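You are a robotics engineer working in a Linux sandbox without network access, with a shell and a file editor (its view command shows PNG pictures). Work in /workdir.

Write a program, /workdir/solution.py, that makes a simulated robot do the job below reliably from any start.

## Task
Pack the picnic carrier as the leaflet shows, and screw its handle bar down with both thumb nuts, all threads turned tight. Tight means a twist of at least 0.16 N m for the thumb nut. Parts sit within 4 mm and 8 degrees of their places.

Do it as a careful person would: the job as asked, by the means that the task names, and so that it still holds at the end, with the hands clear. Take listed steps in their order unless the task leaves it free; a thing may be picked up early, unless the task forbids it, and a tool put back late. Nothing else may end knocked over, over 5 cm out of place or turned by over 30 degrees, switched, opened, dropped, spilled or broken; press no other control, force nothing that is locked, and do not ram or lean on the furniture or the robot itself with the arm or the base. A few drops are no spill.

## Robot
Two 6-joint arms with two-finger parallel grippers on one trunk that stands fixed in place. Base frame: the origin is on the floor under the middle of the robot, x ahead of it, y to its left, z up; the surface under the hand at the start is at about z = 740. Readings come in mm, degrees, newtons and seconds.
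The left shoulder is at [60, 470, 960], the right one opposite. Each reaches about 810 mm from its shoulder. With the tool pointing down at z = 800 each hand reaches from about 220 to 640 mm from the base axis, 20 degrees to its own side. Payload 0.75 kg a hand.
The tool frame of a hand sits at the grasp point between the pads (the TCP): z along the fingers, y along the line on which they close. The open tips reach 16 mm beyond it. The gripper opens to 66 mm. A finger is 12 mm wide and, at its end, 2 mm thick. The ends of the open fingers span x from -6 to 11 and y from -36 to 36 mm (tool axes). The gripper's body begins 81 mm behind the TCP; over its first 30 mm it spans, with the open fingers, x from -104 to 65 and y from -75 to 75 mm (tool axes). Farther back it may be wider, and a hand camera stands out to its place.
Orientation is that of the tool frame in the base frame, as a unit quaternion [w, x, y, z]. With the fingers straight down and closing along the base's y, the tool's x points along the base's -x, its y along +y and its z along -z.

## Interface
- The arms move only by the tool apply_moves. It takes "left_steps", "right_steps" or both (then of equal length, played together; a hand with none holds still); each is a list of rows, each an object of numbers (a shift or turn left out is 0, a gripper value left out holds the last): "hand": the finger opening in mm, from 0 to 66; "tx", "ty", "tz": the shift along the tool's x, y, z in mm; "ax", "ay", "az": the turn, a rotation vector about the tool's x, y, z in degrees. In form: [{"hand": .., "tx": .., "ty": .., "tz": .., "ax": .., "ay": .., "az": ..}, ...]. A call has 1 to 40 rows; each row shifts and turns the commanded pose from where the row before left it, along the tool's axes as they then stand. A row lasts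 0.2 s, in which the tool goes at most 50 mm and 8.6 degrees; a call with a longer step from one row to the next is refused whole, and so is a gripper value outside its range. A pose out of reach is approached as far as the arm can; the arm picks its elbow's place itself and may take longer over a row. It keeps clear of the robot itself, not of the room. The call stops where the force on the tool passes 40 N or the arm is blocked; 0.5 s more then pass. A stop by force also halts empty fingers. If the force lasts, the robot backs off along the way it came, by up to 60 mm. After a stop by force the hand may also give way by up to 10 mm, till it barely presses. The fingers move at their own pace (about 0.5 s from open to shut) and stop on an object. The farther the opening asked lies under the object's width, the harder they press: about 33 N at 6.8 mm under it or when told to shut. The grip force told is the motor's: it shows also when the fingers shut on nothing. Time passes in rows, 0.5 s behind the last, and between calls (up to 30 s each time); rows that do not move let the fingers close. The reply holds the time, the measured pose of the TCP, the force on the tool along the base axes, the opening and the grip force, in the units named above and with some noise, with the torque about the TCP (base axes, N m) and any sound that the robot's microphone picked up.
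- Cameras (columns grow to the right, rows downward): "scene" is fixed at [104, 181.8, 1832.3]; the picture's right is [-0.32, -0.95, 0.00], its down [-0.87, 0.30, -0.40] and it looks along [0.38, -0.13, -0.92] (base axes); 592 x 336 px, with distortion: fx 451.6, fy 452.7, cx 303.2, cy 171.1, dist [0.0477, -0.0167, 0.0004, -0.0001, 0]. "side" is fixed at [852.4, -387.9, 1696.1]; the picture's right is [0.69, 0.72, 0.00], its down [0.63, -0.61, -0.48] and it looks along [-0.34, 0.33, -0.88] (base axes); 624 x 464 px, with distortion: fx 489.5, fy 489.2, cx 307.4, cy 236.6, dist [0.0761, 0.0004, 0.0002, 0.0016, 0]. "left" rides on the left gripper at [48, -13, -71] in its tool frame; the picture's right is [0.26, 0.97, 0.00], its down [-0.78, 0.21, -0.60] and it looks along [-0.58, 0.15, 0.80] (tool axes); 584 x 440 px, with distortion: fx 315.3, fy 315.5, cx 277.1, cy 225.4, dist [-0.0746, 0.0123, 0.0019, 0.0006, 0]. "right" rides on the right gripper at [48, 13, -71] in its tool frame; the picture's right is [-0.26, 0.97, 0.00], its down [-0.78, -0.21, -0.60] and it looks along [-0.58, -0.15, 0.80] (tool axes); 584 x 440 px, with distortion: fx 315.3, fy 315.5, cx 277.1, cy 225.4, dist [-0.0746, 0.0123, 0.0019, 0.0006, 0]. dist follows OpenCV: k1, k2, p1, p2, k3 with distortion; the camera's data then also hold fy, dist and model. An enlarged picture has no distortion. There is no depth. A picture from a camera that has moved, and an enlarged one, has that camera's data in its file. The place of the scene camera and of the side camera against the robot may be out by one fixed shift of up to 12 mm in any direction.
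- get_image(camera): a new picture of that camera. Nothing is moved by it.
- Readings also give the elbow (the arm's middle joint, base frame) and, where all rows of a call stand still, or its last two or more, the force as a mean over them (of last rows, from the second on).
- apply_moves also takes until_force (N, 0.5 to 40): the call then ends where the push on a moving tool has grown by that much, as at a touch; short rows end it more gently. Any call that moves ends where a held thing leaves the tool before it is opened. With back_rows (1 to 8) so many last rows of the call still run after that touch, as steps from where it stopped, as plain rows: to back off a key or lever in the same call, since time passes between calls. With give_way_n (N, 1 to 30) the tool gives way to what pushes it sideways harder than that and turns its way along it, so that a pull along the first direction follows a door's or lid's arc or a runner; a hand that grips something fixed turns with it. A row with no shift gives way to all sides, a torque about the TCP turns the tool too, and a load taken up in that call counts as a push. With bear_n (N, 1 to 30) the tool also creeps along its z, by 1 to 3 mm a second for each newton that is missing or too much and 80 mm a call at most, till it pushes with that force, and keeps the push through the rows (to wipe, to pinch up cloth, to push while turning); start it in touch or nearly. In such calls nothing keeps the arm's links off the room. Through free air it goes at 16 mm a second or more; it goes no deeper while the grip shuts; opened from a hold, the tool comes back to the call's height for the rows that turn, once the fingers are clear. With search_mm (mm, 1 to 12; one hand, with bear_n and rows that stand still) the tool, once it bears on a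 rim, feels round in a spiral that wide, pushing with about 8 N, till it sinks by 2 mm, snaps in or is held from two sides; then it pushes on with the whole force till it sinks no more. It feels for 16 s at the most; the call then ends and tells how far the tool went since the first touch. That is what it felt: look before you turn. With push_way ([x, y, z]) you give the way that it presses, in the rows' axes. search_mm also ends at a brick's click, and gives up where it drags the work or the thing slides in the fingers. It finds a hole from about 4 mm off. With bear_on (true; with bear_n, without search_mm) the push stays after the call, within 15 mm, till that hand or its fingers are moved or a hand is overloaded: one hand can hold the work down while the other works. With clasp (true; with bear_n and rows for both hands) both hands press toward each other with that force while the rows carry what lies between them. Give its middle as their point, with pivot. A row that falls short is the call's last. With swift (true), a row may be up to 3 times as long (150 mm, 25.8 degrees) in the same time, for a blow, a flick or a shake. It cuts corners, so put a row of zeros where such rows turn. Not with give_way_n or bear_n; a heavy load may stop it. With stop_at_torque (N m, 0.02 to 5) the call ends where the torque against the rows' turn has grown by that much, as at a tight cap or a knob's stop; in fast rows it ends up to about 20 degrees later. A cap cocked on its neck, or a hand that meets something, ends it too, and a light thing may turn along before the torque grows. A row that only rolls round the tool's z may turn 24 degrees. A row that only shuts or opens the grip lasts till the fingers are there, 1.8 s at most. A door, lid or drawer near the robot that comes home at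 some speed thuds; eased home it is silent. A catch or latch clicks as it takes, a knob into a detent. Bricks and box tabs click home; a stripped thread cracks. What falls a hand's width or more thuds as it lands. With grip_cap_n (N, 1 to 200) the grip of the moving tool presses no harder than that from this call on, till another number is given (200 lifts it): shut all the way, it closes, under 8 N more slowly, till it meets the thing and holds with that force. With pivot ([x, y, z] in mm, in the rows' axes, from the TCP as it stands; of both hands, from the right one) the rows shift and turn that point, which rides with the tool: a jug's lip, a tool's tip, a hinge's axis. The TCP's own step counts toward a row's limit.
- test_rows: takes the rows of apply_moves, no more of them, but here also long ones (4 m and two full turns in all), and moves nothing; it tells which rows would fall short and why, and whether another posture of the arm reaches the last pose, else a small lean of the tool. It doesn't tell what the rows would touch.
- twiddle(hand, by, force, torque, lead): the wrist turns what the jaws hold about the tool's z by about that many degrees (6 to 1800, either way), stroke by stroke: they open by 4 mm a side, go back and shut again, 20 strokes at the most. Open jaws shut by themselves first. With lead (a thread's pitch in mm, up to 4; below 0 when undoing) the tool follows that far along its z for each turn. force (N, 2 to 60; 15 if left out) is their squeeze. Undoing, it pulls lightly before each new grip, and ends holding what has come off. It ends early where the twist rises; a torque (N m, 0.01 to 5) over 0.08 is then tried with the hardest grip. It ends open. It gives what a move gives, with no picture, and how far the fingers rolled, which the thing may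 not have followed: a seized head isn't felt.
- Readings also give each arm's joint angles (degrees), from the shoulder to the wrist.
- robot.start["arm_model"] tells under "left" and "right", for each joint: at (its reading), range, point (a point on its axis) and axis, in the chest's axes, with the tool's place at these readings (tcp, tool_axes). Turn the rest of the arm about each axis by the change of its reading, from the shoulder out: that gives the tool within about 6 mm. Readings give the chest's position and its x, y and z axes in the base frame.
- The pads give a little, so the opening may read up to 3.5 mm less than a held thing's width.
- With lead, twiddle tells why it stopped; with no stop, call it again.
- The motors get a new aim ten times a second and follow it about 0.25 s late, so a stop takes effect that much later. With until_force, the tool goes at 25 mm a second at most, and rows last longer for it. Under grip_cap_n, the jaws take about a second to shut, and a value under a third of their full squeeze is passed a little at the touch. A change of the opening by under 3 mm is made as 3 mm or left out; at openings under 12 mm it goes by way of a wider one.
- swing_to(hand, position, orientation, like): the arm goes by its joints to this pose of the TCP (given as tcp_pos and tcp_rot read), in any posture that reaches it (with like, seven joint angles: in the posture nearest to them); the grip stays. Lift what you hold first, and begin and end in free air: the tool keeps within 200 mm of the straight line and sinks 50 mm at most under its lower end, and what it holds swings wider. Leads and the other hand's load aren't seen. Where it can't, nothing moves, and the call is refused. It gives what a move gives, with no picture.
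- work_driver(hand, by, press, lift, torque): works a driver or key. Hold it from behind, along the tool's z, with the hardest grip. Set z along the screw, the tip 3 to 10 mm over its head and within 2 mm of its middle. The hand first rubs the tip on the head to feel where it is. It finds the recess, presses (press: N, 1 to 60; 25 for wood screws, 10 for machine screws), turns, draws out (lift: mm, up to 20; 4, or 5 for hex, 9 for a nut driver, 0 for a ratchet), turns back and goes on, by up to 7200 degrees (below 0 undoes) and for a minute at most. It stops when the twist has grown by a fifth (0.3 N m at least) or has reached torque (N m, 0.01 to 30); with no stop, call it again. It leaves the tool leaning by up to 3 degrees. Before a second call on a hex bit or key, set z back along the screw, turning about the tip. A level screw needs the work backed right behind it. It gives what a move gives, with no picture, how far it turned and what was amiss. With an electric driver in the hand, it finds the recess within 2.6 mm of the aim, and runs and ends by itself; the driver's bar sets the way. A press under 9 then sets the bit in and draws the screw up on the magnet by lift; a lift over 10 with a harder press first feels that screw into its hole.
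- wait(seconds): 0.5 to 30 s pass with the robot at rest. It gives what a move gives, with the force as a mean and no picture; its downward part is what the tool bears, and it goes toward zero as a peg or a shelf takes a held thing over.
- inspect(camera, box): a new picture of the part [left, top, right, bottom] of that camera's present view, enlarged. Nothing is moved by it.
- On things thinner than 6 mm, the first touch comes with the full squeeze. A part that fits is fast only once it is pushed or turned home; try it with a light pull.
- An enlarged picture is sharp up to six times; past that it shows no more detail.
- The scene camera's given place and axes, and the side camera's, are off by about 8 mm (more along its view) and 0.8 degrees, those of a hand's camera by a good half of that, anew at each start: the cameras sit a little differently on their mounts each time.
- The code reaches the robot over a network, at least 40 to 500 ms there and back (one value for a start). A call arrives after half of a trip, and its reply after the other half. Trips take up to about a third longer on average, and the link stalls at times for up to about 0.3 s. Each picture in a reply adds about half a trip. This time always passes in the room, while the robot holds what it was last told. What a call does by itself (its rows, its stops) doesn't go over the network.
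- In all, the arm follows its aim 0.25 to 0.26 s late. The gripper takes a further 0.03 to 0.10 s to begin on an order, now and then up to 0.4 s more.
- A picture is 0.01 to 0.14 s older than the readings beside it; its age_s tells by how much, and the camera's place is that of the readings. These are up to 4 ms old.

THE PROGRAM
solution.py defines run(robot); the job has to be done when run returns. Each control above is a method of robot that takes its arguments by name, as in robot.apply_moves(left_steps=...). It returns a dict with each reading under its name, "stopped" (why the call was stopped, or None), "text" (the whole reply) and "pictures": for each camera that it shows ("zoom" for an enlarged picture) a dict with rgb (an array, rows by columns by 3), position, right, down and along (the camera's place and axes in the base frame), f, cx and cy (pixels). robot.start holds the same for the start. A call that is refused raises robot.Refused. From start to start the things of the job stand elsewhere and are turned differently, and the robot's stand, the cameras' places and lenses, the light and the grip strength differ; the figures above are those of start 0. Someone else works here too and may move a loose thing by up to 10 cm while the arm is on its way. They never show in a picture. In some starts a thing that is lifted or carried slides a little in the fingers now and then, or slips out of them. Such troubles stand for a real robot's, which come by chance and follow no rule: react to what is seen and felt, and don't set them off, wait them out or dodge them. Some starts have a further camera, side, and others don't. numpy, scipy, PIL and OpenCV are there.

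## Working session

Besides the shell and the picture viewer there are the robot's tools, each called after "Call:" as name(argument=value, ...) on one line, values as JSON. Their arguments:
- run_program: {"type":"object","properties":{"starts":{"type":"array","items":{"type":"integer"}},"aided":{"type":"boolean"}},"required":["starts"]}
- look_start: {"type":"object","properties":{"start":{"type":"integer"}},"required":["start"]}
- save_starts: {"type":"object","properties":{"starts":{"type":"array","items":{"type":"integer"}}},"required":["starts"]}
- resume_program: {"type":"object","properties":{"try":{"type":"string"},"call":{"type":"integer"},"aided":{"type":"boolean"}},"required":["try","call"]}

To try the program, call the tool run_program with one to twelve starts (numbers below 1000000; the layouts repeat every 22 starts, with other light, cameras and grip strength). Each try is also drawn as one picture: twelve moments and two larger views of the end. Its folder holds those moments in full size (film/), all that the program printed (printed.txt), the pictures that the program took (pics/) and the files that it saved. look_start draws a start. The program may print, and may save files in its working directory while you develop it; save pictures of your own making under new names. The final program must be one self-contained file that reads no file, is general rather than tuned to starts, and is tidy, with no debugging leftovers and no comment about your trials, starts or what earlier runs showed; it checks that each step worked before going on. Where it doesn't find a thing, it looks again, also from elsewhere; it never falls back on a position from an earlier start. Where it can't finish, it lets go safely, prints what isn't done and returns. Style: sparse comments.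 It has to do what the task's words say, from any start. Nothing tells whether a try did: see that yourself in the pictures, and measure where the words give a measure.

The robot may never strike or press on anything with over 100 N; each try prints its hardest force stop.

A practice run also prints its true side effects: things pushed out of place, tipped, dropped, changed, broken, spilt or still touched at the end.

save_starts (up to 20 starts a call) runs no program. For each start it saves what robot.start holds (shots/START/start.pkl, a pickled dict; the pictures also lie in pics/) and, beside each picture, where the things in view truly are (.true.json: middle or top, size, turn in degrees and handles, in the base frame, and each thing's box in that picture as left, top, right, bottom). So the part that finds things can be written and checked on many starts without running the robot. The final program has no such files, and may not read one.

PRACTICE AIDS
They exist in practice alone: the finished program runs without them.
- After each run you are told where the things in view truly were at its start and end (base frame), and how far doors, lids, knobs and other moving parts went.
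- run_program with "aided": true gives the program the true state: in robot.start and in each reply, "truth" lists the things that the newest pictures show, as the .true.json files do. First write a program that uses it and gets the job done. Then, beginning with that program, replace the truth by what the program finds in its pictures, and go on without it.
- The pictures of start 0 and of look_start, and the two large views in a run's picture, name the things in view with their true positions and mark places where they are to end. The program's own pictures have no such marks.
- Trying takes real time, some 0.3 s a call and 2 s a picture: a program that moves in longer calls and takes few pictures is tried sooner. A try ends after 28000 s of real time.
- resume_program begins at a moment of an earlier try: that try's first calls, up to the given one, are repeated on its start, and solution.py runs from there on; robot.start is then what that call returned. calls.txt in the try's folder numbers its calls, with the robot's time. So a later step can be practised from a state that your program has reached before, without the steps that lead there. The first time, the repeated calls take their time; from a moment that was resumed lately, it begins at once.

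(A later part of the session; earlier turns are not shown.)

```bash
cd /workdir; cat src/g_cell.py
```

```text
class Cell:
    """The arms, the things, and how they are found and moved about."""

    def __init__(self, robot):
        self.robot = robot
        self.arms = [Arm(robot, side) for side in ('left', 'right')]
        for arm in self.arms:
            arm.both = self.arms
        self.frame, self.leaflet = Thing('frame'), Thing('leaflet')
        self.parts = [Thing(name) for name, seats in STEPS for _ in seats]
        self.calibration, self.desk = Calibration(self.arms), DESK
        self.cameras = {name: View(picture) for name, picture in robot.start['pictures'].items() if name in ('scene', 'side')}

    def things(self, *but):
        return [thing for thing in [self.frame, self.leaflet] + self.parts if thing.T is not None and thing not in but]

    def points(self, *but):
        return np.vstack([TRUNK] + [thing.crown for thing in self.things(*but) if not thing.lost])

    def packed(self):
        return [part for part in self.parts if part.seat is not None]

    def carrier(self):
        return Group([(self.frame.shape, np.eye(4))] + [(part.shape, part.seat) for part in self.packed()])

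    def set_frame(self, T):
        self.frame.T = T
        for part in self.packed():
            part.T = T @ part.seat

    def travel(self, arm, T, gap=None, speed=200.0, margin=18.0):
        for other in self.arms:
            if other is not arm and not other.parked:
                self.park(other)
        self.go(arm, within_reach(arm, T[None])[0], gap, speed, margin)
        arm.restate()

    def go(self, arm, q, gap=None, speed=200.0, margin=18.0):
        path = route(arm, q, self.points(arm.load), max(gap or 0, arm.gap), margin)
        arm.follow(timed(arm, path, speed), gap)

    def park(self, arm):
        """Rest the hand by the robot, where it hides least from the scene camera."""
        side, desk = np.sign(arm.shoulder[1]), grid((250, -600), (700, 600), 25)
        rests = [pose((80, side * 225, 1130), spin(2, roll - side * 85.0) @ spin(1, 180.0)) for roll in (0, 50, -50, 100, -100)]
        rest = max(rests, key=lambda T: self.cameras['scene'].unhidden(desk, [(Shape(HAND), T, 10.0)]).sum())
        self.go(arm, arm.joints(rest), None if arm.load else 66, 300.0, 30.0)
        arm.parked = True

    def park_both(self):
        for arm in self.arms:
            if not arm.parked:
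                self.park(arm)

    def furnish(self, view, *but):
        """The view with the known things in it."""
        view = copy.copy(view)
        view.bodies = view.bodies + [(thing.shape, thing.T, 1.0) for thing in self.things(*but) if not thing.lost
                                     and view.inside(view.pixels(put(thing.T, thing.hull.corners)), -60).any()]
        return view

    def fixed_view(self, camera, box=None):
        view = photograph(self.robot, camera, box)
        view.T, view.bodies = self.cameras[camera].T, [body for arm in self.arms for body in bodies_of(arm)]
        return view

    def register(self, views, doubt):
        """Correct the pose that the views share, so that they show the carrier where it is known to be."""
        sights = [(self.furnish(view, self.frame, *self.packed()), self.carrier()) for view in views]
        start = locate(*sights[0], self.frame.T, 35, doubt, (-1.5, 0, 1.5)).T if doubt[0] > 10 else self.frame.T
        fit = Fit(sights, start, doubt, self.frame.T, WIDE)
        trace('register', fit.score, fit.count, offset(fit.T, self.frame.T), show='reg', view=sights[0][0], items=[(sights[0][1], fit.T)]) #D
        if fit.score > 0.3:
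            for view in views:
                view.T = self.frame.T @ inv(fit.T) @ view.T
        return fit.score > 0.3

    def overview(self, camera):
        """The table in nine enlarged pictures."""
        self.park_both()
        wide = self.fixed_view(camera)
        box = wide.box_round(np.vstack([grid(*DESK, 20), grid(*DESK, 20) + 120 * Z]))
        size = (box[2:] - box[:2]) * 0.36
        corners = [box[:2] + (box[2:] - box[:2] - size) * [i, j] for i in (0, 0.5, 1) for j in (0, 0.5, 1)]
        view = mosaic(wide, [self.fixed_view(camera, np.r_[corner, corner + size]) for corner in corners])
        if self.calibration.sights and not self.frame.lost:
            self.register([view], np.array([20, 20, 10, 0.6, 0.6, 0.7]))
            self.cameras[camera].T = view.T
        return view

    def outlooks(self, near):
        """Ever more views of the table: the fixed cameras', then the hands'."""
        for camera in sorted(self.cameras):
            yield self.overview(camera)
        for target in [near] + sorted(grid((350, -450), (650, 500), 180), key=lambda p: norm(p - near)):
            arm = self.arms[int(target[1] < 0)]
            postures = vantages(arm, target)
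            if len(postures):
                self.travel(arm, arm.tool(postures[strain(arm, arm.tool(postures)).argmin()]), 66)
                yield arm.look()

    def close_views(self, thing, T):
        """Enlarged hand views of the thing at T, from three sides."""
        middle, views = put(T, Z * thing.height / 2), []
        arm = self.arms[int(middle[1] < 0)]
        tools = arm.tool(vantages(arm, middle))
        ways = unit((tools @ arm.eye)[:, :3, 3] - middle)
        others = Group([(other.shape, other.T) for other in self.things(thing) if not other.lost])
        cost = strain(arm, tools) / 20 + 0.5 * (others.hit(middle + 0 * ways, ways, 3) < np.inf)
        apart = np.full(len(ways), 0.7)
        for _ in range(min(3, len(ways))):
            k = (apart - cost).argmax()
            apart = np.minimum(apart, norm(ways - ways[k], axis=1))
            self.travel(arm, tools[k], 66)
            views.append(arm.look(arm.look().box_round(middle + np.r_[np.eye(3), -np.eye(3)] * (thing.radius + 60))))
        return views

    def is_twin(self, thing, T):
        middle = Z * thing.height / 2
        return any(norm(put(other.T, middle) - put(T, middle)) < other.radius + 8
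                   for other in self.things(thing) if other.name == thing.name and not other.lost)

    def may_stand(self, thing, T):
        """Whether the pose is new: not that of the thing's twin, not found empty before, not within something else."""
        if self.is_twin(thing, T) or any(norm(T[:3, 3] - p) < 12 for p in thing.not_at):
            return False
        foot = np.r_[put(T, Z * thing.height / 2)[:2], TABLE + 8]
        return not (aground(thing.kind, T) and any(other.holds(foot) for other in self.things(thing) if not other.lost))

    def ground(self, thing, spots):
        """The heights at which the thing would be held up over the spots."""
        points, reach = self.points(thing), 0.6 * min(thing.radius, 77)
        return [points[near, 2].max(initial=TABLE) for near in cKDTree(points[:, :2]).query_ball_point(spots[:, :2], reach)]

    def on_table(self, finder, thing, area, doubt, yaws=None):
        """The thing's best fit on the table, or None."""
        fit = finder.find(thing, *area, doubt, yaws, lambda T: self.may_stand(thing, resting(thing.kind, T)))
        if fit:
            eye, T = finder.view.T[:3, 3], resting(thing.kind, fit.T)
            ray = fit.T[:3, 3] - eye
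            fit.T = pose(eye + ray * (T[2, 3] - eye[2]) / ray[2], T[:3, :3])
        return fit

    def study(self, thing, T):
        """The merit and the pose of the thing near T, as close views agree on it."""
        finders = [Finder(self.furnish(view, thing)) for view in self.close_views(thing, T)]
        p, starts = T[:3, 3], [T] if finders else []
        for finder in finders:
            for fit in finder.adrift(thing, p - 50, p + 50, functools.partial(self.ground, thing))[:4]:
                starts += [shifted(fit.T, k * unit(fit.T[:3, 3] - finder.view.T[:3, 3])) for k in (-15, 0, 15)]
        fits = [consensus(finders, thing, start) for start in starts]
        best = max((fit for fit in fits if not self.is_twin(thing, fit[1])), key=lambda fit: fit[0], default=(0, T))
        merit, T = jiggled(finders, thing, *best)
        for finder in finders: trace('  study', thing.name, merit, T[:3, 3], tilt_of(T), show='study', view=finder.view, items=[(thing.shape, T)]) #D
        return merit, resting(thing.kind, T) if aground(thing.kind, T) else T

    def track_down(self, finder, thing, fit):
        """The merit and the pose of a part that may have dropped, given its best fit on the table."""
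        p = thing.T[:3, 3]
        others = finder.adrift(thing, p - 140, p + 140, functools.partial(self.ground, thing))
        fits = [fit] * bool(fit) + [other for other in others if other.merit > 0.2 and self.may_stand(thing, other.T)][:1]
        trace('  leads', [(round(float(f.merit), 2), f.T[:3, 3].round().tolist(), round(tilt_of(f.T))) for f in fits]) #D
        for lead in sorted(fits, key=lambda lead: -lead.merit):
            if self.may_stand(thing, lead.T):
                merit, T = self.study(thing, lead.T)
                if merit > 0.17:
                    return 1.0, T
                thing.not_at.append(lead.T[:3, 3])
        return 0, None

    def seek(self, finder, view, thing):
        """The merit and the pose of the thing's best likeness in the view."""
        finder.view = self.furnish(view, thing, *self.packed() * (thing is self.frame))
        doubt = np.array([15, 15, 6, 0.5, 0.5, 6])
        if thing is self.frame and self.packed():
            fit = max((locate(finder.view, self.carrier(), shifted(thing.T, (x, y, 0)), 50, doubt, range(-28, 29, 4))
                       for x in (-70, 0, 70) for y in (-70, 0, 70)), key=lambda fit: fit.score * (fit.count > 200))
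            return fit.score * (fit.score > 0.4 and fit.count > 200), resting('frame', fit.T)
        if thing is self.leaflet:
            fit = self.on_table(finder, thing, ((640, -400), (950, 400)), doubt, range(-12, 13, 3))
        else:
            fit = self.on_table(finder, thing, np.clip(self.desk + [[-110], [110]], *DESK), doubt)
        trace('search', thing.name, fit and fit.merit, fit and fit.T[:3, 3], fit and tilt_of(fit.T)) #D
        if thing.shaken and thing in self.parts:
            return self.track_down(finder, thing, fit)
        return (fit.merit, fit.T) if fit else (0, None)

    def search(self, wanted):
        """Find the lost ones of these things. A doubtful likeness counts only when no view shows a better one."""
        missing = sorted((thing for thing in wanted if thing.lost), key=lambda thing: (thing.kind == 'shaker', -thing.radius))
        near = np.r_[next((thing.T[:2, 3] for thing in missing if thing.T is not None), (450, 0)), TABLE]
        doubtful = []
        for view in self.outlooks(near) if missing else ():
            finder = Finder(view)
            for thing in (thing for thing in missing if thing.lost):
                merit, T = self.seek(finder, view, thing)
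                if merit > 0.32:
                    thing.T, thing.lost = T, False
                elif merit:
                    doubtful.append((merit, thing, T))
            trace('searched', show='search', view=view, items=[(t.shape, t.T) for t in self.things() if not t.lost]) #D
            if not any(thing.lost for thing in missing):
                break
        for _, thing, T in sorted(doubtful, key=lambda sighting: -sighting[0]):
            if thing.lost and self.may_stand(thing, T):
                thing.T, thing.lost = T, False
        self.set_frame(self.frame.T)
        for thing in (thing for thing in missing if thing.lost):
            mishap, thing.not_at = Again if thing.not_at else Trouble, []
            raise mishap(f'the {thing.name} is nowhere to be seen')

    def calibrate(self, count):
        """Look at the frame from several sides with each hand."""
        key, doubt = len(self.calibration.places), np.array([20, 20, 20, 5, 5, 5])
        for arm in self.arms:
            views = []
            for k, q in enumerate(telling_views(arm, self.frame.T, count)):
                self.travel(arm, arm.tool(q), (66, 30, 50)[k % 3], 300.0)
                views.append(arm.look())
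            if key == 0:
                self.calibration.set_mount(arm, find_mount(arm, views))
            earlier = list(self.calibration.sights)
            for _ in range(2):
                self.calibration.sights = list(earlier)
                for view in views:
                    F = self.calibration.places.get(key, self.frame.T)
                    fit = Finder(self.furnish(arm.hang(view), self.frame)).find(
                        self.frame, F[:2, 3] - 90, F[:2, 3] + 90, doubt, yaw_of(F) + np.arange(-9, 10, 3))
                    trace('calib', arm.side, fit and fit.score, fit and offset(fit.T, F), quiet=True) #D
                    if fit and fit.score > 0.4:
                        self.calibration.add(arm, view, fit, key)
                        self.calibration.solve()
            trace('calibrated', arm.side, len(self.calibration.sights) - len(earlier), arm.zero, offset(arm.eye, arm.told_eye)[:3], 'res', np.sqrt(np.mean([offset(arm.tool(q) @ arm.eye @ M, self.calibration.places[k]) ** 2 for b, q, M, w, k in self.calibration.sights if b is arm], 0))) #D
            if self.calibration.agreeing(arm, key) < count / 2:
                self.calibration.sights, self.frame.lost = earlier, True
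                self.calibration.solve()
                raise Again(f'the {arm.side} hand does not see the frame')
        self.set_frame(self.calibration.places[key])

    def spot(self, view, thing):
        """Find a loose thing in a hand's view, at or near where it was. Returns the score, 0 if that place is out of sight."""
        finder, was, p = Finder(self.furnish(view, thing)), thing.T, thing.T[:3, 3]
        radius, doubt = (10, ON_TABLE) if aground(thing.kind, was) else (5, ADRIFT / 8)
        fit = finder.rate(thing, locate(finder.view, thing.shape, was, radius, doubt), True)
        hidden, least = fit.shown < 0.3, 0.13 if thing.shaken else 0.17
        if fit.merit < 0.45 and not hidden:
            other = self.on_table(finder, thing, (p - 125, p + 125), ON_TABLE)
            if other and other.merit > fit.merit and (other.score > 1.25 * fit.score or fit.merit < least):
                fit = other
        trace('spot', thing.name, fit.merit, fit.score, offset(fit.T, thing.T), fit.shown, show='spot', view=finder.view, items=[(thing.shape, fit.T)]) #D
        if fit.merit < least and hidden:
            return 0
        if fit.merit < least or abs(tilt_of(fit.T) - tilt_of(was)) > 10:
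            thing.lose()
            raise Again(f'the {thing.name} is not as it was')
        T = resting(thing.kind, fit.T) if aground(thing.kind, fit.T) else fit.T
        spun = yaw_of(inv(was) @ T)
        thing.T, thing.lost = T @ level((0, 0, 0), wrap(spun, thing.shape.period or 1e-6) - spun), False
        return fit.score

    def see_carrier(self, arm, view, again=True):
        """Correct the carrier's pose by a hand's view, if that shows enough of it."""
        sight = self.furnish(view, self.frame, *self.packed()), self.carrier()
< truncated lines 266-278 >
...her.score * min(other.count / fit.count, 1) > max(fit.score + 0.08 + 20 / fit.count, 0.3):
                fit = other
        trace('  carrier', fit.score, fit.count, offset(fit.T, self.frame.T), show='carrier', view=sight[0], items=[(sight[1], fit.T)]) #D
        if fit.score > 0.2:
            self.set_frame(fit.T)
        elif again:
            self.see_carrier(arm, arm.look(), False)
        else:
            self.frame.lost = True
            raise Again('the carrier is not where it was')

    def see_load(self, arm):
        """Measure how the load sits in the fingers, where it may have slid. Returns the view and the fit."""
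        view, load = arm.look(), arm.load
        centred = shifted(load.held, -Y * put(load.held @ load.grip.G, load.grip.pad))
        T, R, pad = view.tool @ centred, view.tool[:3, :3], put(view.tool, load.grip.pad)
        L = block_diag(R, R)
        L[:3, 3:] = np.radians(np.cross(R.T, T[:3, 3] - pad)).T
        sight = self.furnish(view, load), load.shape
        fit = Fit([sight], T, L @ np.diag(np.square([0.8, 0.5, 0.7, 1, 1.2, 1])) @ L.T, None, WIDE)
        # Things swing about the line between the pads; the bar also rolls about its round handle.
        axes, lean = [R[:, 1]] + [T[:3, 0]] * (load.kind == 'bar'), 4 if load.kind in ('shaker', 'bar') else 1.5
        first, loose = fit, L @ np.diag(np.square([4, 0.7, 4, lean, 4, lean])) @ L.T
        for enough, swings in ((0.62, range(-24, 25, 6)), (0.4, [s * a for a in range(30, 91, 6) for s in (1, -1)])):
            if first.score < enough and first.count > 40:
                swung = [pose(pad, turn(axis * a)) @ pose(-pad) @ T for axis in axes for a in swings]
                slid = [start for S in swung for _, start in slide(*sight, S, 16, R.T[[0, 2]], 2)]
                others = [Fit([sight], start, loose, None, WIDE) for start in swung + slid]
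                # Things slide along the fingers rather than across them, and seldom swing.
                pads = pose(load.grip.pad)
                slips = [np.abs(offset(inv(view.tool) @ other.T @ inv(load.held) @ pads, pads)) for other in others]
                better = [other for other, slip in zip(others, slips) if other.count > 0.6 * first.count
                          and other.score > max(fit.score * (1.1 + min(slip[0] / 15 + slip[3] / 100 + slip[4] / 40, 0.35)), 0.36)]
                fit = max(better, key=lambda other: other.count * (other.score - 0.25), default=fit)
        trace('  held', fit.score, fit.count, offset(inv(view.tool) @ fit.T @ load.grip.G @ pose(load.grip.pad), pose(load.grip.pad)), 'gap', arm.gap, show='held', view=sight[0], items=[(load.shape, fit.T)]) #D
        load.T, load.held = fit.T, inv(view.tool) @ fit.T
        return view, fit

    def take(self, arm, thing, grip, skew=None):
        """Given a skew, the fingers come on at an angle to the thing, which swings into the grip as it is lifted."""
        was, G = thing.T, grip.G if skew is None else skew @ grip.G
        self.travel(arm, raised(arm, was @ G @ pose((15, 0, -85)), put(was @ G, grip.pad), self.points()), 66)
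        score = self.spot(arm.look(), thing)
        change = offset(thing.T, was)
        if norm(change[:3]) > 8 or norm(change[3:]) > 5:
            raise Again(f'the {thing.name} stands elsewhere')
        tool = thing.T @ G
        up = -tool[:3, 2] if skew is not None else thing.T[:3, 2] if tilt_of(thing.T) < 45 else Z
        self.travel(arm, shifted(tool, 25 * up), grip.opening, 120.0, 3.0)
        arm.settle(shifted(tool, 25 * up), 1.5, grip.pad, 2)
        view, grazing = self.furnish(arm.look(), thing), grip.tilt > 45 and aground(thing.kind, thing.T)
        fit = Fit([(view, thing.shape)], thing.T, np.array([2, 2, 1, 0.5, 0.5, 1.5]) * (1 + grazing), None, WIDE)
        trace('  near', thing.name, score, fit.score, fit.count, offset(fit.T, thing.T), show='near', view=view, items=[(thing.shape, fit.T)]) #D
        if fit.count > 20 and fit.score < max(0.16, 0.4 * score):
            raise Again(f'the {thing.name} is no longer under the hand')
        if grazing:
            # From afar, a view along the table tells the distance badly.
            tool = shifted(tool, offset(fit.T, thing.T)[:3])
        if thing.kind in ('shaker', 'frame'):
            arm.move(shifted(tool, 5 * up), 40)
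            arm.settle(shifted(tool, 5 * up), 0.8, grip.pad)
        arm.move(tool, 30, learn=False)
        if arm.T[2, 3] > tool[2, 3] + 8:
            raise Again(f'the fingers met something at the {thing.name}')
        if thing is not self.frame:
            arm.settle(tool, 1.0, grip.pad, 5)
        miss = offset(inv(arm.T) @ tool, np.eye(4))
        if skew is not None:
            arm.fingers(0, grip_cap_n=8)
            trace('  skew', arm.gap) #D
            arm.move(shifted(tool, 70 * Z), 20, learn=False)
            trace('  skew', arm.gap) #D
        arm.fingers(0, grip_cap_n=15 if thing.kind in ('cup', 'nut') else 200)
        arm.fingers(0)
        trace('took', thing.name, arm.side, 'tilt', grip.tilt, 'gap', arm.gap, miss, 'q', arm.q.round()) #D
        if not -4 < arm.gap - grip.width < 2.5 or arm.gap < 1.5:
            raise Again(f'the {thing.name} is not in the fingers')
        arm.load, thing.grip, thing.not_at = thing, grip, []
        thing.held = nudged(np.eye(4), miss * [1, 0, 1, 0, 1, 0]) @ inv(grip.G)

    def let_go(self, arm):
        """Open the fingers a little, draw the hand out upwards and open it wide."""
        arm.load = None
        arm.fingers(min(arm.gap + RELEASE + 1, 66))
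        start = arm.T
        rise = max(rise_of_hand(start, 66, self.points(), 8), 60)
        path = within_reach(arm, np.array([shifted(start, Z * up) for up in np.linspace(0, rise, 12)]))
        arm.follow(timed(arm, path, 80.0))
        arm.fingers(66)

    def put_down(self, arm, T, grip):
        """Stand the load on the table at T, coming with this grip. If it meets something on the way down, it is left there."""
        load = arm.load
        T, held = T @ grip.G @ inv(load.grip.G), load.held
        self.travel(arm, shifted(T, 25 * Z) @ inv(held))
        self.see_load(arm)
        tool = T @ inv(load.held)
        if tilt_of(inv(held) @ load.held) > 10 and strain(arm, tool) + tightness(tool, arm.gap + RELEASE, self.points(load)) > 20:
            raise Again(f'the {load.name} has swung in the fingers')
        with contextlib.suppress(Again):
            arm.move(shifted(tool, 6 * Z), 40)
            arm.move(shifted(tool, -3 * Z), 15, learn=False)
            trace('  down', offset(arm.T @ load.held, T)) #D
            arm.move(arm.T, 15, learn=False)
        load.shaken |= not aground(load.kind, shifted(load.T, -5 * Z))
        self.let_go(arm)
        load.T = resting(load.kind, T)
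        self.spot(arm.look(), load)

    def shift(self, thing, transfer):
        self.take(transfer.arm, thing, transfer.take)
        self.put_down(transfer.arm, transfer.T, transfer.leave)

    def unload(self, arm):
        """Put the load on the nearest free spot that the grip allows, upright if it can, or else as it hangs."""
        load = arm.load
        load.shaken = True
        points, turns = self.points(load), np.array([level((0, 0, 0), a) for a in range(0, 360, load.shape.period or 15)])
        for stance in stances(load.kind) + [touching(load.kind, load.T[:3, :3])]:
            spots, cost = free_spots(load, self.desk, points, self.frame.crown, stance)
            tools = spots[:, None] @ turns @ inv(load.held)
            cost = (cost + norm(spots[:, :2, 3] - load.T[:2, 3], axis=1) / 100)[:, None] + strain(arm, tools)
            cost[tools[..., 2, 2] > -0.4] = np.inf
            for k in np.argsort(cost, None)[:300]:
                tool = tools[np.unravel_index(k, cost.shape)]
                if cost.flat[k] < 25 and tightness(tool, load.grip.width + RELEASE, points) < 1:
                    return self.put_down(arm, tool @ load.held, load.grip)
        raise Trouble(f'there is no room to put the {load.name} down')

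    def make_room(self, wanted):
        """Move a loose part that hems the wanted one in, or else the nearest that may. False if there is none to move."""
        tree, gaps = cKDTree(wanted.crown[:, :2]), {}
        for part in (part for part in self.parts if part.seat is None and part is not wanted):
            frees = taking_costs(self.arms, wanted, self.things(part)).min() < np.inf
            gaps[part] = tree.query(part.crown[:, :2])[0].min() - part.height - 100 * frees
        for part in sorted((part for part in gaps if gaps[part] < 30), key=gaps.get):
            points = self.points(part)
            spots, stop_cost = free_spots(part, self.desk, points, self.frame.crown)
            spots = spots[(stop_cost < REGRIP + 2) & (tree.query(spots[:, :2, 3])[0] > part.radius + part.height + 90)]
            transfer = relay(Reach(self.arms, part.kind, part.T, points), Reach(self.arms, part.kind, spots, points))
            if transfer.arm:
                self.shift(part, transfer)
                return True
        return False

    def advance(self, part, transfer):
        if transfer.arm:
            self.shift(part, transfer)
        elif not self.make_room(part):
            raise Trouble(f'no grip takes the {part.name} where it is')

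    def topple(self, part):
        """Push a flat part that stands on its side over onto its foot."""
        (ahead, aside, up), axis = PUSHES[part.kind], part.T[:3, 2]
        ground = level(part.T[:3, 3] - stances(part.kind)[1][:3, 3], np.degrees(np.arctan2(axis[1], axis[0])))
        pushes = []
        for arm, y, bearing, tilt in itertools.product(self.arms, {aside, -aside}, range(0, 360, 45), (0, 20, -20, 35, -35)):
            grips = [Grip((x, y, up), bearing, tilt, 0, pad=(3, 0, 16)) for x in (ahead, ahead - 65)]
            start, end = (ground @ grip.G for grip in grips)
            cost = grips[0].cost + strain(arm, np.array([start, end])).max()
            if cost < 15:
                cost += tightness(start, 0, self.points()) + tightness(end, 0, self.points(part))
                pushes.append((cost, arm, start, end))
        cost, arm, start, end = min(pushes, key=lambda push: push[0], default=(np.inf, None, None, None))
        trace('topple', part.name, cost, part.T[:3, 3], tilt_of(part.T)) #D
        if cost == np.inf:
            return self.advance(part, Transfer(cost, *[None] * 5))
        self.travel(arm, shifted(start, Z * rise_of_hand(start, 66, self.points(), 10)), 0)
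        arm.move(start, 40)
        arm.settle(start, 2.0, tries=3)
        arm.move(end, 25, learn=False)
        self.let_go(arm)
        part.lose()
        self.search([part])

    def turn_over(self, lid):
        """Pinch the edge of a lid that rests on its knob, swing it round and let it go at a slant, knob uppermost."""
        points, pivot, choices = self.points(lid), np.array([44, 0, 14]), []
        spots, cost = free_spots(lid, self.desk, points, self.frame.crown, touching('lid', turn(Y * -45)))
        target = Reach(self.arms, lid.state, spots, points)
        target.add(3 * (cost - REGRIP) + norm(spots[:, :2, 3] - lid.T[:2, 3], axis=1) / 150)
        for yaw, angle in itertools.product(range(0, 360, 90), (0, 25, 45)):
            T, skew = lid.T @ level((0, 0, 0), yaw), pose(pivot, turn(Y * angle)) @ pose(-pivot)
            transfer = relay(Reach(self.arms, lid.state, T @ skew, points), target)
            choices.append((transfer.cost + angle / 10, transfer, T, skew))
        _, transfer, lid.T, skew = min(choices, key=lambda choice: choice[0])
        trace('turn over', np.array([c[0] for c in choices]), transfer.arm and (transfer.arm.side, transfer.T[:3, 3])) #D
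        if not transfer.arm:
            return self.advance(lid, transfer)
        self.take(transfer.arm, lid, transfer.take, skew)
        self.put_down(transfer.arm, transfer.T, transfer.leave)

    def put_right(self, part):
        """Stand a part that has dropped on the bare table again, turning it upright a quarter turn at a time."""
        for _ in range(8):
            fallen = bool(tilt_of(part.T) > 45)
            if not fallen and aground(part.kind, part.T):
                return
            if fallen and part.state not in RIGHTING:
                (self.topple if part.kind in PUSHES else self.turn_over)(part)
                continue
            points, kind = self.points(part), part.state
            (spots, cost), (beds, stop_cost) = (free_spots(part, self.desk, points, self.frame.crown, stances(part.kind)[k])
                                                for k in (0, int(fallen)))
            source, target, between = (Reach(self.arms, kind, poses, points) for poses in (part.T, spots, beds))
            target.add(cost - REGRIP + norm(spots[:, :2, 3] - part.T[:2, 3], axis=1) / 150)
            transfer = relay(source, target, [between] * 2, stop_cost)
            trace('put right', part.name, tilt_of(part.T), transfer.cost, transfer.stops, transfer.arm and transfer.take.tilt) #D
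            self.advance(part, transfer)
        raise Trouble(f'the {part.name} can not be stood up')

    def clear_hand(self, arm):
        if arm.load and arm.load is not self.frame:
            arm.move(shifted(arm.T, 25 * Z), 40, learn=False)
        elif arm.load or rise_of_hand(arm.T, 66, self.points(), 5):
            self.let_go(arm)
        arm.sync()
        if arm.load:
            self.unload(arm)

    def recover(self):
        """Get the hands empty and clear, find what is lost and stand up what has fallen."""
        for arm in self.arms:
            if not arm.parked:
                self.clear_hand(arm)
        self.search([self.frame])
        if self.calibration.sights:
            self.search([self.leaflet] + self.parts)
            for part in sorted(self.parts, key=lambda part: -part.T[2, 3]):
                if part.seat is None:
                    self.put_right(part)

    def persist(self, action, *arguments):
        """Do the action, starting it over after each mishap."""
        for attempt in range(12):
            try:
                if attempt:
                    self.recover()
                return action(*arguments)
            except (Again, ValueError, IndexError, cv2.error, self.robot.Refused) as mishap:
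                reason = str(mishap)
                print(f'Starting the step over: {reason}.')
                if not isinstance(mishap, Again): traceback.print_exc(file=OUT()); print('BUG', repr(mishap)) #D
                trace('AGAIN', reason) #D
        raise Trouble(reason)

    def withdraw(self):
        """Put down whatever is held and take the hands away, as far as that can be done."""
        for arm, _ in itertools.product(self.arms, range(3)):
            with contextlib.suppress(Again, Trouble, self.robot.Refused):
                if not arm.parked:
                    self.clear_hand(arm)
                    self.park(arm)
```

```bash
cd /workdir; cat /tmp/ns.py; python3 /tmp/ns.py 2>&1 | tail -70; sed -n 1,400p src/d_arm.py
```

```text
import pickle,glob,re,numpy as np
rows=[]
for r in sorted(glob.glob('/workdir/runs/04[3-9]*')+glob.glob('/workdir/runs/05*')+glob.glob('/workdir/runs/06*')):
    try: T=open(r+'/trace.txt').read().split('\n'); L=pickle.load(open(r+'/log.pkl','rb'))
    except FileNotFoundError: continue
    if 'truth' not in L[0][2] or L[0][2].get('time',1)>1: continue
    for i,l in enumerate(T):
        m=re.match(r'(\d+)   turned \[(.*)\] (.*)',l)
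        if not m: continue
        n=int(m[1]); v=np.array(m[2].split(),float); p=re.match(r'\d+   pulled \[(.*)\]',T[i+1])
        def rel(n):
            tr=L[n][2]['truth']; f=[t for t in tr if t['name']=='carrier frame'][0]; a=np.radians(f['yaw'])
            best=None
            for t in tr:
                if t['name']=='thumb nut' and t['centre'][2]>934:
                    d=np.array(t['centre'])-f['centre']; x,y=d[0]*np.cos(a)+d[1]*np.sin(a),-d[0]*np.sin(a)+d[1]*np.cos(a); best=(round(np.hypot(abs(x)-119,y),1),t['centre'][2])
            return best,f['centre']
        res=next((re.search(r'\[(.*)\]',x)[1].split()[:3] for x in T[i:i+6] if 'RESULT nut' in x),None)
        rows.append((v[2],r[14:],n,np.hypot(*v[:2]).round(1),m[3],p and p[1],rel(n-2)[0],rel(n)[0],res,p and (rel(n+1),rel(n)[1])))
rows.sort(key=lambda r:-r[0]); print(len(rows))
for r in rows[:22]: print(*r)
print('pulled'); 
for r in rows[22:]:
    if r[5]: print(*r)
print(np.percentile([r[0] for r in rows],[0,5,25,50,75,95]),np.percentile([r[3] for r in rows],[0,5,25,50,75,95,100]))
134
10.44 060_start160 813 4.2 0.11 -2.22 -1.17  6.28 (np.float64(1.8), 943.0) (np.float64(4.2), 940.0) None (((np.float64(2.8), 946.0), [389.0, 19.0, 836.0]), [389.0, 19.0, 836.0])
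10.36 043_start63 554 6.1 0.15 None (np.float64(1.5), 943.0) (np.float64(6.0), 940.0) None None
10.3 043_start73 791 4.4 0.14 None (np.float64(1.5), 942.0) (np.float64(4.5), 940.0) None None
10.1 043_start76 564 3.9 0.14 None (np.float64(1.8), 941.0) (np.float64(3.7), 940.0) None None
9.9 043_start73 804 5.0 0.11 None (np.float64(0.1), 941.0) (np.float64(5.2), 940.0) None None
9.66 043_start73 817 3.9 0.11 None (np.float64(2.3), 940.0) (np.float64(4.5), 940.0) None None
9.3 052_start97 764 1.3 0.06  2.05 -1.74 13.78 (np.float64(0.0), 944.0) (np.float64(1.4), 940.0) None (((np.float64(4.2), 954.0), [384.0, -19.0, 836.0]), [384.0, -19.0, 836.0])
9.29 043_start73 625 2.3 0.17 None (np.float64(2.0), 943.0) (np.float64(1.3), 940.0) None None
9.26 043_start73 639 3.5 0.11 None (np.float64(3.2), 944.0) (np.float64(4.1), 940.0) None None
8.17 060_start163 987 1.6 0.11 -0.47 -1.02 10.23 (np.float64(2.2), 941.0) (np.float64(1.1), 939.0) None (((np.float64(1.2), 949.0), [386.0, -19.0, 836.0]), [386.0, -18.0, 836.0])
7.44 043_start70 978 0.7 0.12 None (np.float64(1.3), 941.0) (np.float64(0.3), 936.0) None None
7.23 052_start94 758 1.2 0.14 None (np.float64(2.7), 941.0) (np.float64(1.3), 936.0) ['-0.3', '-0.94', '5.84'] None
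7.13 060_start161 714 2.8 0.12 None (np.float64(1.0), 942.0) (np.float64(2.2), 940.0) ['2.75', '2.88', '9.11'] None
6.97 059_start149 604 0.5 0.10 None (np.float64(1.4), 941.0) (np.float64(0.0), 936.0) ['-0.39', '0.66', '5.59'] None
6.76 052_start96 879 0.6 0.14 None (np.float64(0.9), 941.0) (np.float64(0.9), 936.0) ['-0.14', '-0.15', '6.9'] None
6.65 052_start99 807 0.6 0.11 None (np.float64(1.4), 943.0) (np.float64(0.9), 936.0) ['-0.27', '-0.56', '5.84'] None
6.54 043_start71 704 1.0 0.12 None (np.float64(1.2), 940.0) (np.float64(1.9), 936.0) ['-0.94', '-0.15', '5.9'] None
6.54 057_start125 575 0.2 0.12 None (np.float64(0.1), 940.0) (np.float64(1.1), 936.0) ['-0.13', '-0.4', '6.35'] None
6.53 043_start63 568 0.5 0.17 None (np.float64(0.6), 940.0) (np.float64(1.3), 936.0) ['-0.49', '0.05', '6.49'] None
6.49 052_start90 672 1.3 0.08 None (np.float64(1.3), 943.0) (np.float64(0.8), 936.0) ['-0.05', '-0.81', '6.62'] None
6.49 057_start147 716 1.0 0.15 None (np.float64(1.1), 941.0) (np.float64(0.1), 936.0) ['-0.58', '-0.34', '6.56'] None
6.49 060_start159 810 0.2 0.14 None (np.float64(0.2), 942.0) (np.float64(0.8), 936.0) ['-0.13', '-0.14', '6.59'] None
pulled
[3.97   4.6455 5.1425 5.655  6.22   9.2935] [0.    0.2   0.4   0.6   0.9   3.045 6.1  ]


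def spin(axis, a):
    """Rotation matrices about a coordinate axis for an array of angles."""
    c, s = np.cos(np.radians(a)), np.sin(np.radians(a))
    R = np.zeros(np.shape(a) + (3, 3))
    i, j = (axis + 1) % 3, (axis + 2) % 3
    R[..., axis, axis], R[..., i, i], R[..., j, j], R[..., j, i], R[..., i, j] = 1, c, c, s, -s
    return R


class Chain:
    """Kinematics of one arm: bearing, shoulder, elbow, forearm roll, wrist pitch, tool roll."""
    LOW = np.array([-170, -88, 22, -100, 4, -160.0])
    HIGH = np.array([170, 81, 160, 100, 123, 160.0])

    def __init__(self, model, chest):
        p = np.array(model['point'], float)
        self.shoulder = p[1] + np.round(chest)
        self.upper, self.fore, self.hand = norm(p[3] - p[1]), norm(p[5] - p[3]), norm(model['tcp'] - p[5])

    def reaches(self, q):
        return ((q >= self.LOW) & (q <= self.HIGH)).all(-1)

    def links(self, q):
        """The poses of the forearm, at the elbow, and of the tool."""
        base = spin(2, q[..., 0])
        F, T = np.zeros((2,) + q.shape[:-1] + (4, 4)) + np.eye(4)
        F[..., :3, :3] = base @ spin(1, q[..., 1] + q[..., 2])
        F[..., :3, 3] = self.shoulder + self.upper * (base @ spin(1, q[..., 1]))[..., 2]
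        T[..., :3, :3] = F[..., :3, :3] @ spin(2, q[..., 3]) @ spin(1, q[..., 4]) @ spin(2, q[..., 5])
        T[..., :3, 3] = F[..., :3, 3] + self.fore * F[..., :3, 2] + self.hand * T[..., :3, 2]
        return F, T

    def fk(self, q):
        return self.links(q)[1]

    def ik(self, T):
        d = T[..., :3, 3] - self.hand * T[..., :3, 2] - self.shoulder
        a, b, c = self.upper, self.fore, norm(d, axis=-1)
        bearing = np.degrees(np.arctan2(d[..., 1], d[..., 0]))
        bend = np.arccos(np.clip((c * c - a * a - b * b) / (2 * a * b), -1, 0.96))
        lean = np.degrees(np.arccos(d[..., 2] / c) - np.arctan2(b * np.sin(bend), a + b * np.cos(bend)))
        bend = np.degrees(bend)
        R = np.swapaxes(spin(2, bearing) @ spin(1, lean + bend), -1, -2) @ T[..., :3, :3]
        wrist = np.degrees([np.arctan2(R[..., 1, 2], R[..., 0, 2]), np.arccos(np.clip(R[..., 2, 2], -1, 1)),
                            np.arctan2(R[..., 2, 1], -R[..., 2, 0])])
        return np.stack([bearing, lean, bend, *wrist], -1)

    def sag(self, q):
        F, T = self.links(q)
        e, w, t = (np.hypot(*(p - self.shoulder)[:2]) for p in (F[:3, 3], put(F, Z * self.fore), T[:3, 3]))
        e *= np.sign(q[1])
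        return np.array([0, 1.42e-3 * 0.85 * (e + w + 0.47 * t), 1.67e-3 * (0.85 * w + 0.4 * t - 1.25 * e), 0, 0, 0])


class Trouble(Exception):
    """The job can't go on."""


    """The step in hand has to be planned anew."""


def between(A, B, s):
    return nudged(A, s * offset(B, A))


class Arm(Chain):
    """One arm. Poses are true ones: the joints' zero errors, sag and slack are made up for here."""
    SLACK = np.array([0.28, 0.68, 0.35, 0.05, 0.05, 0.35])

    def __init__(self, robot, side):
        start = robot.start
        super().__init__(start['arm_model'][side], start['chest position'])
        self.robot, self.side, self.both = robot, side, [self]
        self.base, self.zero, self.bias, self.lean = np.eye(4), np.zeros(6), np.zeros(6), np.zeros(6)
        self.note(start)
        self.told_eye = inv(self.read) @ View(start['pictures'][side]).told
        self.eye, self.levers = self.told_eye, np.zeros((0, 7))
        self.aim, self.load, self.parked = None, None, False

    def note(self, reply):
        w, x, y, z = reply[self.side + '_tcp_rot']
        self.read = pose(reply[self.side + '_tcp_pos'], Rotation.from_quat([x, y, z, w]).as_matrix())
        self.gap, self.twist = reply[self.side + '_finger_gap'], -self.read[:3, 2] @ reply[self.side + '_wrist_torque']
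        self.angles = reply[self.side + '_joint angles']

    def call(self, control, **arguments):
        reply = control(**arguments)
        for arm in self.both:
            arm.note(reply)
        if self.load:
            self.load.T = self.T @ self.load.held
        if reply['stopped']: trace('STOP', self.side, reply['stopped'][:110]) #D
        return reply

    def tool(self, q):
        return self.base @ self.fk(q + self.zero)

    def joints(self, T):
        return self.ik(inv(self.base) @ T) - self.zero

    @property
    def q(self):
        return self.ik(self.read)

    @property
    def T(self):
        return self.tool(self.q)

    def look(self, box=None):
        """The camera's told place is the newest reading, once its lever and its fixed shift against the TCP's are taken off."""
        view = photograph(self.robot, self.side, box)
        place, R = view.told[:3, 3], view.told[:3, :3] @ self.told_eye[:3, :3].T
        self.levers = np.vstack([self.levers, np.c_[R, np.eye(3), place - self.read[:3, 3]]])
        apart = self.levers[-3:, :6] @ np.linalg.lstsq(self.levers[:, :6], self.levers[:, 6], rcond=None)[0]
        self.read = pose(place - apart, R)
        view.joints, view.gap = self.q, self.gap
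        return self.hang(view)

    def hang(self, view):
        """Give a view of this hand's camera its pose, by the present calibration."""
        view.tool = self.tool(view.joints)
        view.T, view.bodies = view.tool @ self.eye, [(finger_shape(view.gap), view.tool, 1.0)]
        return view

    def command(self, q):
        return self.fk(q - self.sag(q) + self.bias + self.lean * self.SLACK)

    def restate(self):
        """Set the robot's own aim, which no reading tells and which drifts from the sum of the rows. Only in free air."""
        x, y, z, w = Rotation.from_matrix(self.aim[:3, :3]).as_quat().tolist()
        try:
            return self.call(self.robot.swing_to, hand=self.side, position=self.aim[:3, 3].tolist(),
                             orientation=[w, x, y, z], like=list(self.angles))
        except self.robot.Refused:
            trace('REFUSED', self.side, self.q) #D
            return None

    def sync(self):
        """Aim at where the arm stands."""
        self.lean = np.zeros(6)
        for _ in range(5):
            self.aim = self.command(np.clip(self.q, self.LOW, self.HIGH))
            if self.restate():
                return
            row = dict(zip(('tx', 'ty', 'tz'), (20 * self.read[2, :3]).tolist()))
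            self.call(self.robot.apply_moves, **{self.side + '_steps': [row]})
        raise Trouble(f'the {self.side} arm is stuck')

    def send(self, rows, gap=None, **options):
        """Run the rows. False if a torque limit stopped them; any other stop, or a lost load, is a mishap."""
        if gap is not None:
            rows[0]['hand'] = float(gap)
        self.parked = False
        for k in range(0, len(rows), 40):
            reply, load = self.call(self.robot.apply_moves, **{self.side + '_steps': rows[k:k + 40]}, **options), self.load
            if reply['stopped']:
                self.lean = np.zeros(6)
                self.aim = self.command(self.q)
            if load and self.gap < 0.45 * load.grip.width:
                self.load = None
                load.lose()
                raise Again(f'the {load.name} slipped from the hand')
            if reply['stopped'] and 'stop_at_torque' in options:
                return False
            if reply['stopped'] or 'out of reach' in reply['text']:
                if not reply['stopped']: trace('REACH', reply['text'][reply['text'].index('out of reach'):][:150], self.q) #D
                raise Again(f'the {self.side} arm did not get where it was sent')
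        return True

    def play(self, aims, gap=None, **options):
        rows = []
        for aim in aims:
            step = offset(aim, self.aim)
            parts, start = int(max(norm(step[:3]) / 48, norm(step[3:]) / 8.3)) + 1, self.aim
            for k in range(1, parts + 1):
                D, self.aim = inv(self.aim) @ between(start, aim, k / parts), between(start, aim, k / parts)
                rows.append(dict(zip(('tx', 'ty', 'tz', 'ax', 'ay', 'az'), np.r_[D[:3, 3], turn_of(D[:3, :3])].tolist())))
        return self.send(rows, gap, **options)

    def roll(self, angle, step=23.0, **options):
        count = int(np.ceil(abs(angle) / step)) or 1
        self.aim, self.lean[5] = self.aim @ pose(R=turn(Z * angle)), np.sign(angle)
        return self.send([{'az': float(angle) / count} for _ in range(count)], **options)

    def follow(self, path, gap=None, learn=True, **options):
        """Run through joint positions, one a row."""
        aims, last = [], self.q
        path = np.clip(path, self.LOW - 3, self.HIGH + 3)
        for q in path:
            moving = np.abs(q - last) > 0.04
            self.lean, last = np.where(moving, np.sign(q - last), self.lean), np.where(moving, q, last)
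            aims.append(self.command(q))
        self.play(aims, gap, **options)
        if learn:
            self.bias = np.clip(self.bias + 0.5 * np.clip(path[-1] - self.q, -0.7, 0.7), -0.8, 0.8)

    def line(self, T, speed=100.0, start=None):
        """Joint positions along a straight line, with gentle ends."""
        start = self.T if start is None else start
        step = offset(T, start)
        n = int(np.ceil(7.5 * max(norm(step[:3]), 3 * norm(step[3:]), 0.01) / speed))
        s = np.arange(1, n + 1) / n
        return self.joints(np.array([nudged(start, step * k * k * (3 - 2 * k)) for k in s]))

    def move(self, T, speed=100.0, **options):
        self.follow(self.line(T, speed), **options)

    def settle(self, T, within=0.6, point=(0, 0, 0), tries=11):
        """Correct until a point of the tool is where the pose T would have it, asking less with each try."""
        for k in range(tries):
            miss, ease = put(T, point) - put(self.T, point), 1 + 0.2 * k
            if norm(miss * [1, 1, 0.5]) < within * ease and norm(offset(T, self.T)[3:]) < 0.6 * ease:
                break
            self.follow([self.joints(T)])

    def fingers(self, gap, **options):
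        self.play([self.aim] * 2, gap, **options)
```

```bash
cd /workdir; awk '/===== .* nut/{f=1} f' runs/060_start161/trace.txt | cut -c1-170 | head -90
```

```text
===== 576 nut real 987
576 fetch nut 0.40 0 [353.09 136.59]
580 spot nut 0.32 0.37 [-0.74  0.12 -0.01  0.   -0.    0.  ] 1.00
584   near nut 0.37 0.37 119 [ 0.08 -0.35 -0.05  0.03 -0.01  0.  ]
588 took nut left tilt 0.00 gap 25.50 [-0.29 -0.7   0.31  0.36  0.07  0.25] q [-35.  61.  59.   1.  60.  69.]
592   held 0.48 135 [-1.24  0.02 -0.09  0.01  0.2  -0.  ] gap 25.50
592   carrier 0.52 100 [ 0.01 -0.17 -0.33  0.    0.01  0.23]
595   held 0.47 132 [-1.3   0.   -0.09  0.03  0.32 -0.  ] gap 25.50
595   carrier hidden 0.61 77 [ 0.09 -0.01  0.21  0.01 -0.01  0.1 ]
597   aligned [ 0.15  0.07 11.27]
599   held 0.45 134 [-1.34  0.01 -0.27  0.03  0.13 -0.  ] gap 25.50
599   carrier 0.38 311 [-0.01  0.01  0.92 -0.14 -0.17  0.26]
599   turned [0.25 1.2  5.04] 0.12
604   carrier 0.39 366 [-0.01  0.03 -0.54  0.09 -0.16 -0.08]
604 RESULT nut 0.38 0.43 [  0.12   1.85   5.99  -0.21  -0.08 -47.35]
===== 604 tighten real 1041
608   carrier 0.49 118 [ 0.02  0.12 -0.04  0.04  0.24  0.16]
608   nut 0.47 [-0.63 -0.19 -0.06]
610   before [-0.43  0.24  0.18]
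611   soft 26.50
612   grip [1.51 1.61 1.46] 25.70 up 5.99
614   stroke 0.20 25.70 144.19
617   carrier 0.45 127 [ 0.2   0.41 -0.05  0.03  0.12 -0.03]
617   nut 0.46 [ 1.15 -0.26 -0.14]
619   before [ 0.03 -0.35  0.56]
620   soft 26.50
621   grip [-0.1   0.46 -0.92] 26.00 up 5.19
623   stroke 0.13 26.00 144.55
626   carrier 0.38 128 [ 0.05  0.34 -0.54 -0.04 -0.1   0.14]
626   nut 0.47 [ 0.24 -0.19 -0.09]
627   before [-0.    0.46  0.32]
628   soft 26.00
629   grip [ 0.33  0.38 -0.7 ] 25.20 up 4.38
631   stroke 0.14 25.20 144.79
634   carrier 0.40 123 [-0.2  -0.13  0.13 -0.11 -0.02  0.24]
634   nut 0.49 [ 0.85 -0.02 -0.08]
638   before [-0.58 -0.31 -1.09]
639   soft 26.30
640   grip [ 0.03  0.87 -2.48] 25.70 up 3.58
642   stroke 0.16 25.70 145.47
645   carrier 0.41 128 [-0.49 -0.33 -0.26  0.05  0.04  0.08]
645   nut 0.50 [ 0.85  0.08 -0.03]
648   before [-0.33  0.34 -1.22]
649   soft 26.50
650   grip [ 0.02 -1.59 -1.34] 25.70 up 2.77
652   stroke 0.14 25.50 143.81
655   carrier 0.31 128 [-0.04 -0.07  0.18  0.03  0.    0.22]
655   nut 0.47 [ 0.43  0.15 -0.07]
657   before [-0.52 -0.11 -0.17]
658   soft 26.30
659   grip [-0.11  0.52  0.04] 25.50 up 1.97
661   stroke 0.17 25.20 144.86
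664   carrier 0.34 129 [0.04 0.18 0.1  0.01 0.03 0.05]
664   nut 0.48 [-0.01  0.09 -0.1 ]
665   before [-0.36  0.05  0.82]
666   soft 26.50
667   grip [-0.16  1.   -1.6 ] 25.70 up 1.16
669 STOP left stopped in row 14 (left hand): the torque grew by the amount asked; the commanded pose is now the measured one
669   met -0.29 25.70 183.65
674   carrier 0.36 284 [-0.09  0.67 -0.68  0.03 -0.05 -0.4 ]
674   nut 0.41 [-0.25 -0.59 -0.01]
676   before [-0.    0.35 -0.25]
677   soft 25.70
678   grip [ 0.12  0.06 -1.45] 25.20 up 0.65
682   twists 0.15 [0.   0.24 0.3  0.32] 25.20 25.20
===== 687 nut real 1166
687 fetch nut 0.41 0 [ 354.84 -101.87]
691 spot nut 0.32 0.44 [-0.92 -0.54  0.   -0.    0.    0.  ] 1.00
695   near nut 0.44 0.38 126 [ 0.12 -0.04  0.09 -0.    0.01 -0.  ]
700 took nut right tilt 0.00 gap 26.00 [ 0.46 -0.05 -1.   -0.08  0.07 -0.03] q [24. 55. 72.  3. 52. 27.]
703   held 0.41 144 [-0.43 -0.05 -1.96 -0.12 -0.05 -0.  ] gap 26.00
703   carrier 0.36 609 [-2.39  0.09  1.21 -0.    0.08 -0.28]
706   held 0.39 142 [-0.42 -0.02 -1.96 -0.16 -0.07 -0.  ] gap 26.00
706   carrier 0.35 597 [-0.28  0.2   0.17 -0.02  0.03 -0.01]
712   aligned [ 0.27  0.29 10.67]
714   held 0.30 150 [-1.17  0.08 -2.33 -0.14  0.09 -0.  ] gap 26.00
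714   carrier hidden 0.37 71 [-0.47  0.1  -0.98  0.02 -0.05 -0.27]
714   turned [2.05 1.87 7.13] 0.12
719   carrier hidden 0.43 86 [-0.59  0.06 -0.77  0.01 -0.13 -0.38]
719 RESULT nut 0.33 0.34 [  2.75   2.88   9.11   0.54   0.25 161.35]
===== 719 tighten real 1213
723   carrier 0.31 510 [ 0.02 -0.09 -0.51  0.02  0.   -0.04]
723   nut 0.31 [ 0.59 -0.71 -0.03]
725   before [ 0.18  0.17 -0.37]
726   soft 26.50
727   grip [-0.27 -0.15 -0.83] 25.50 up 9.11
729   stroke 0.13 25.20 145.12
732   carrier 0.30 456 [-0.5   0.54  0.   -0.11  0.04 -0.32]
732   nut 0.05 [-0.05 -0.57 -0.  ]
736   before [0.35 0.45 0.6 ]
```

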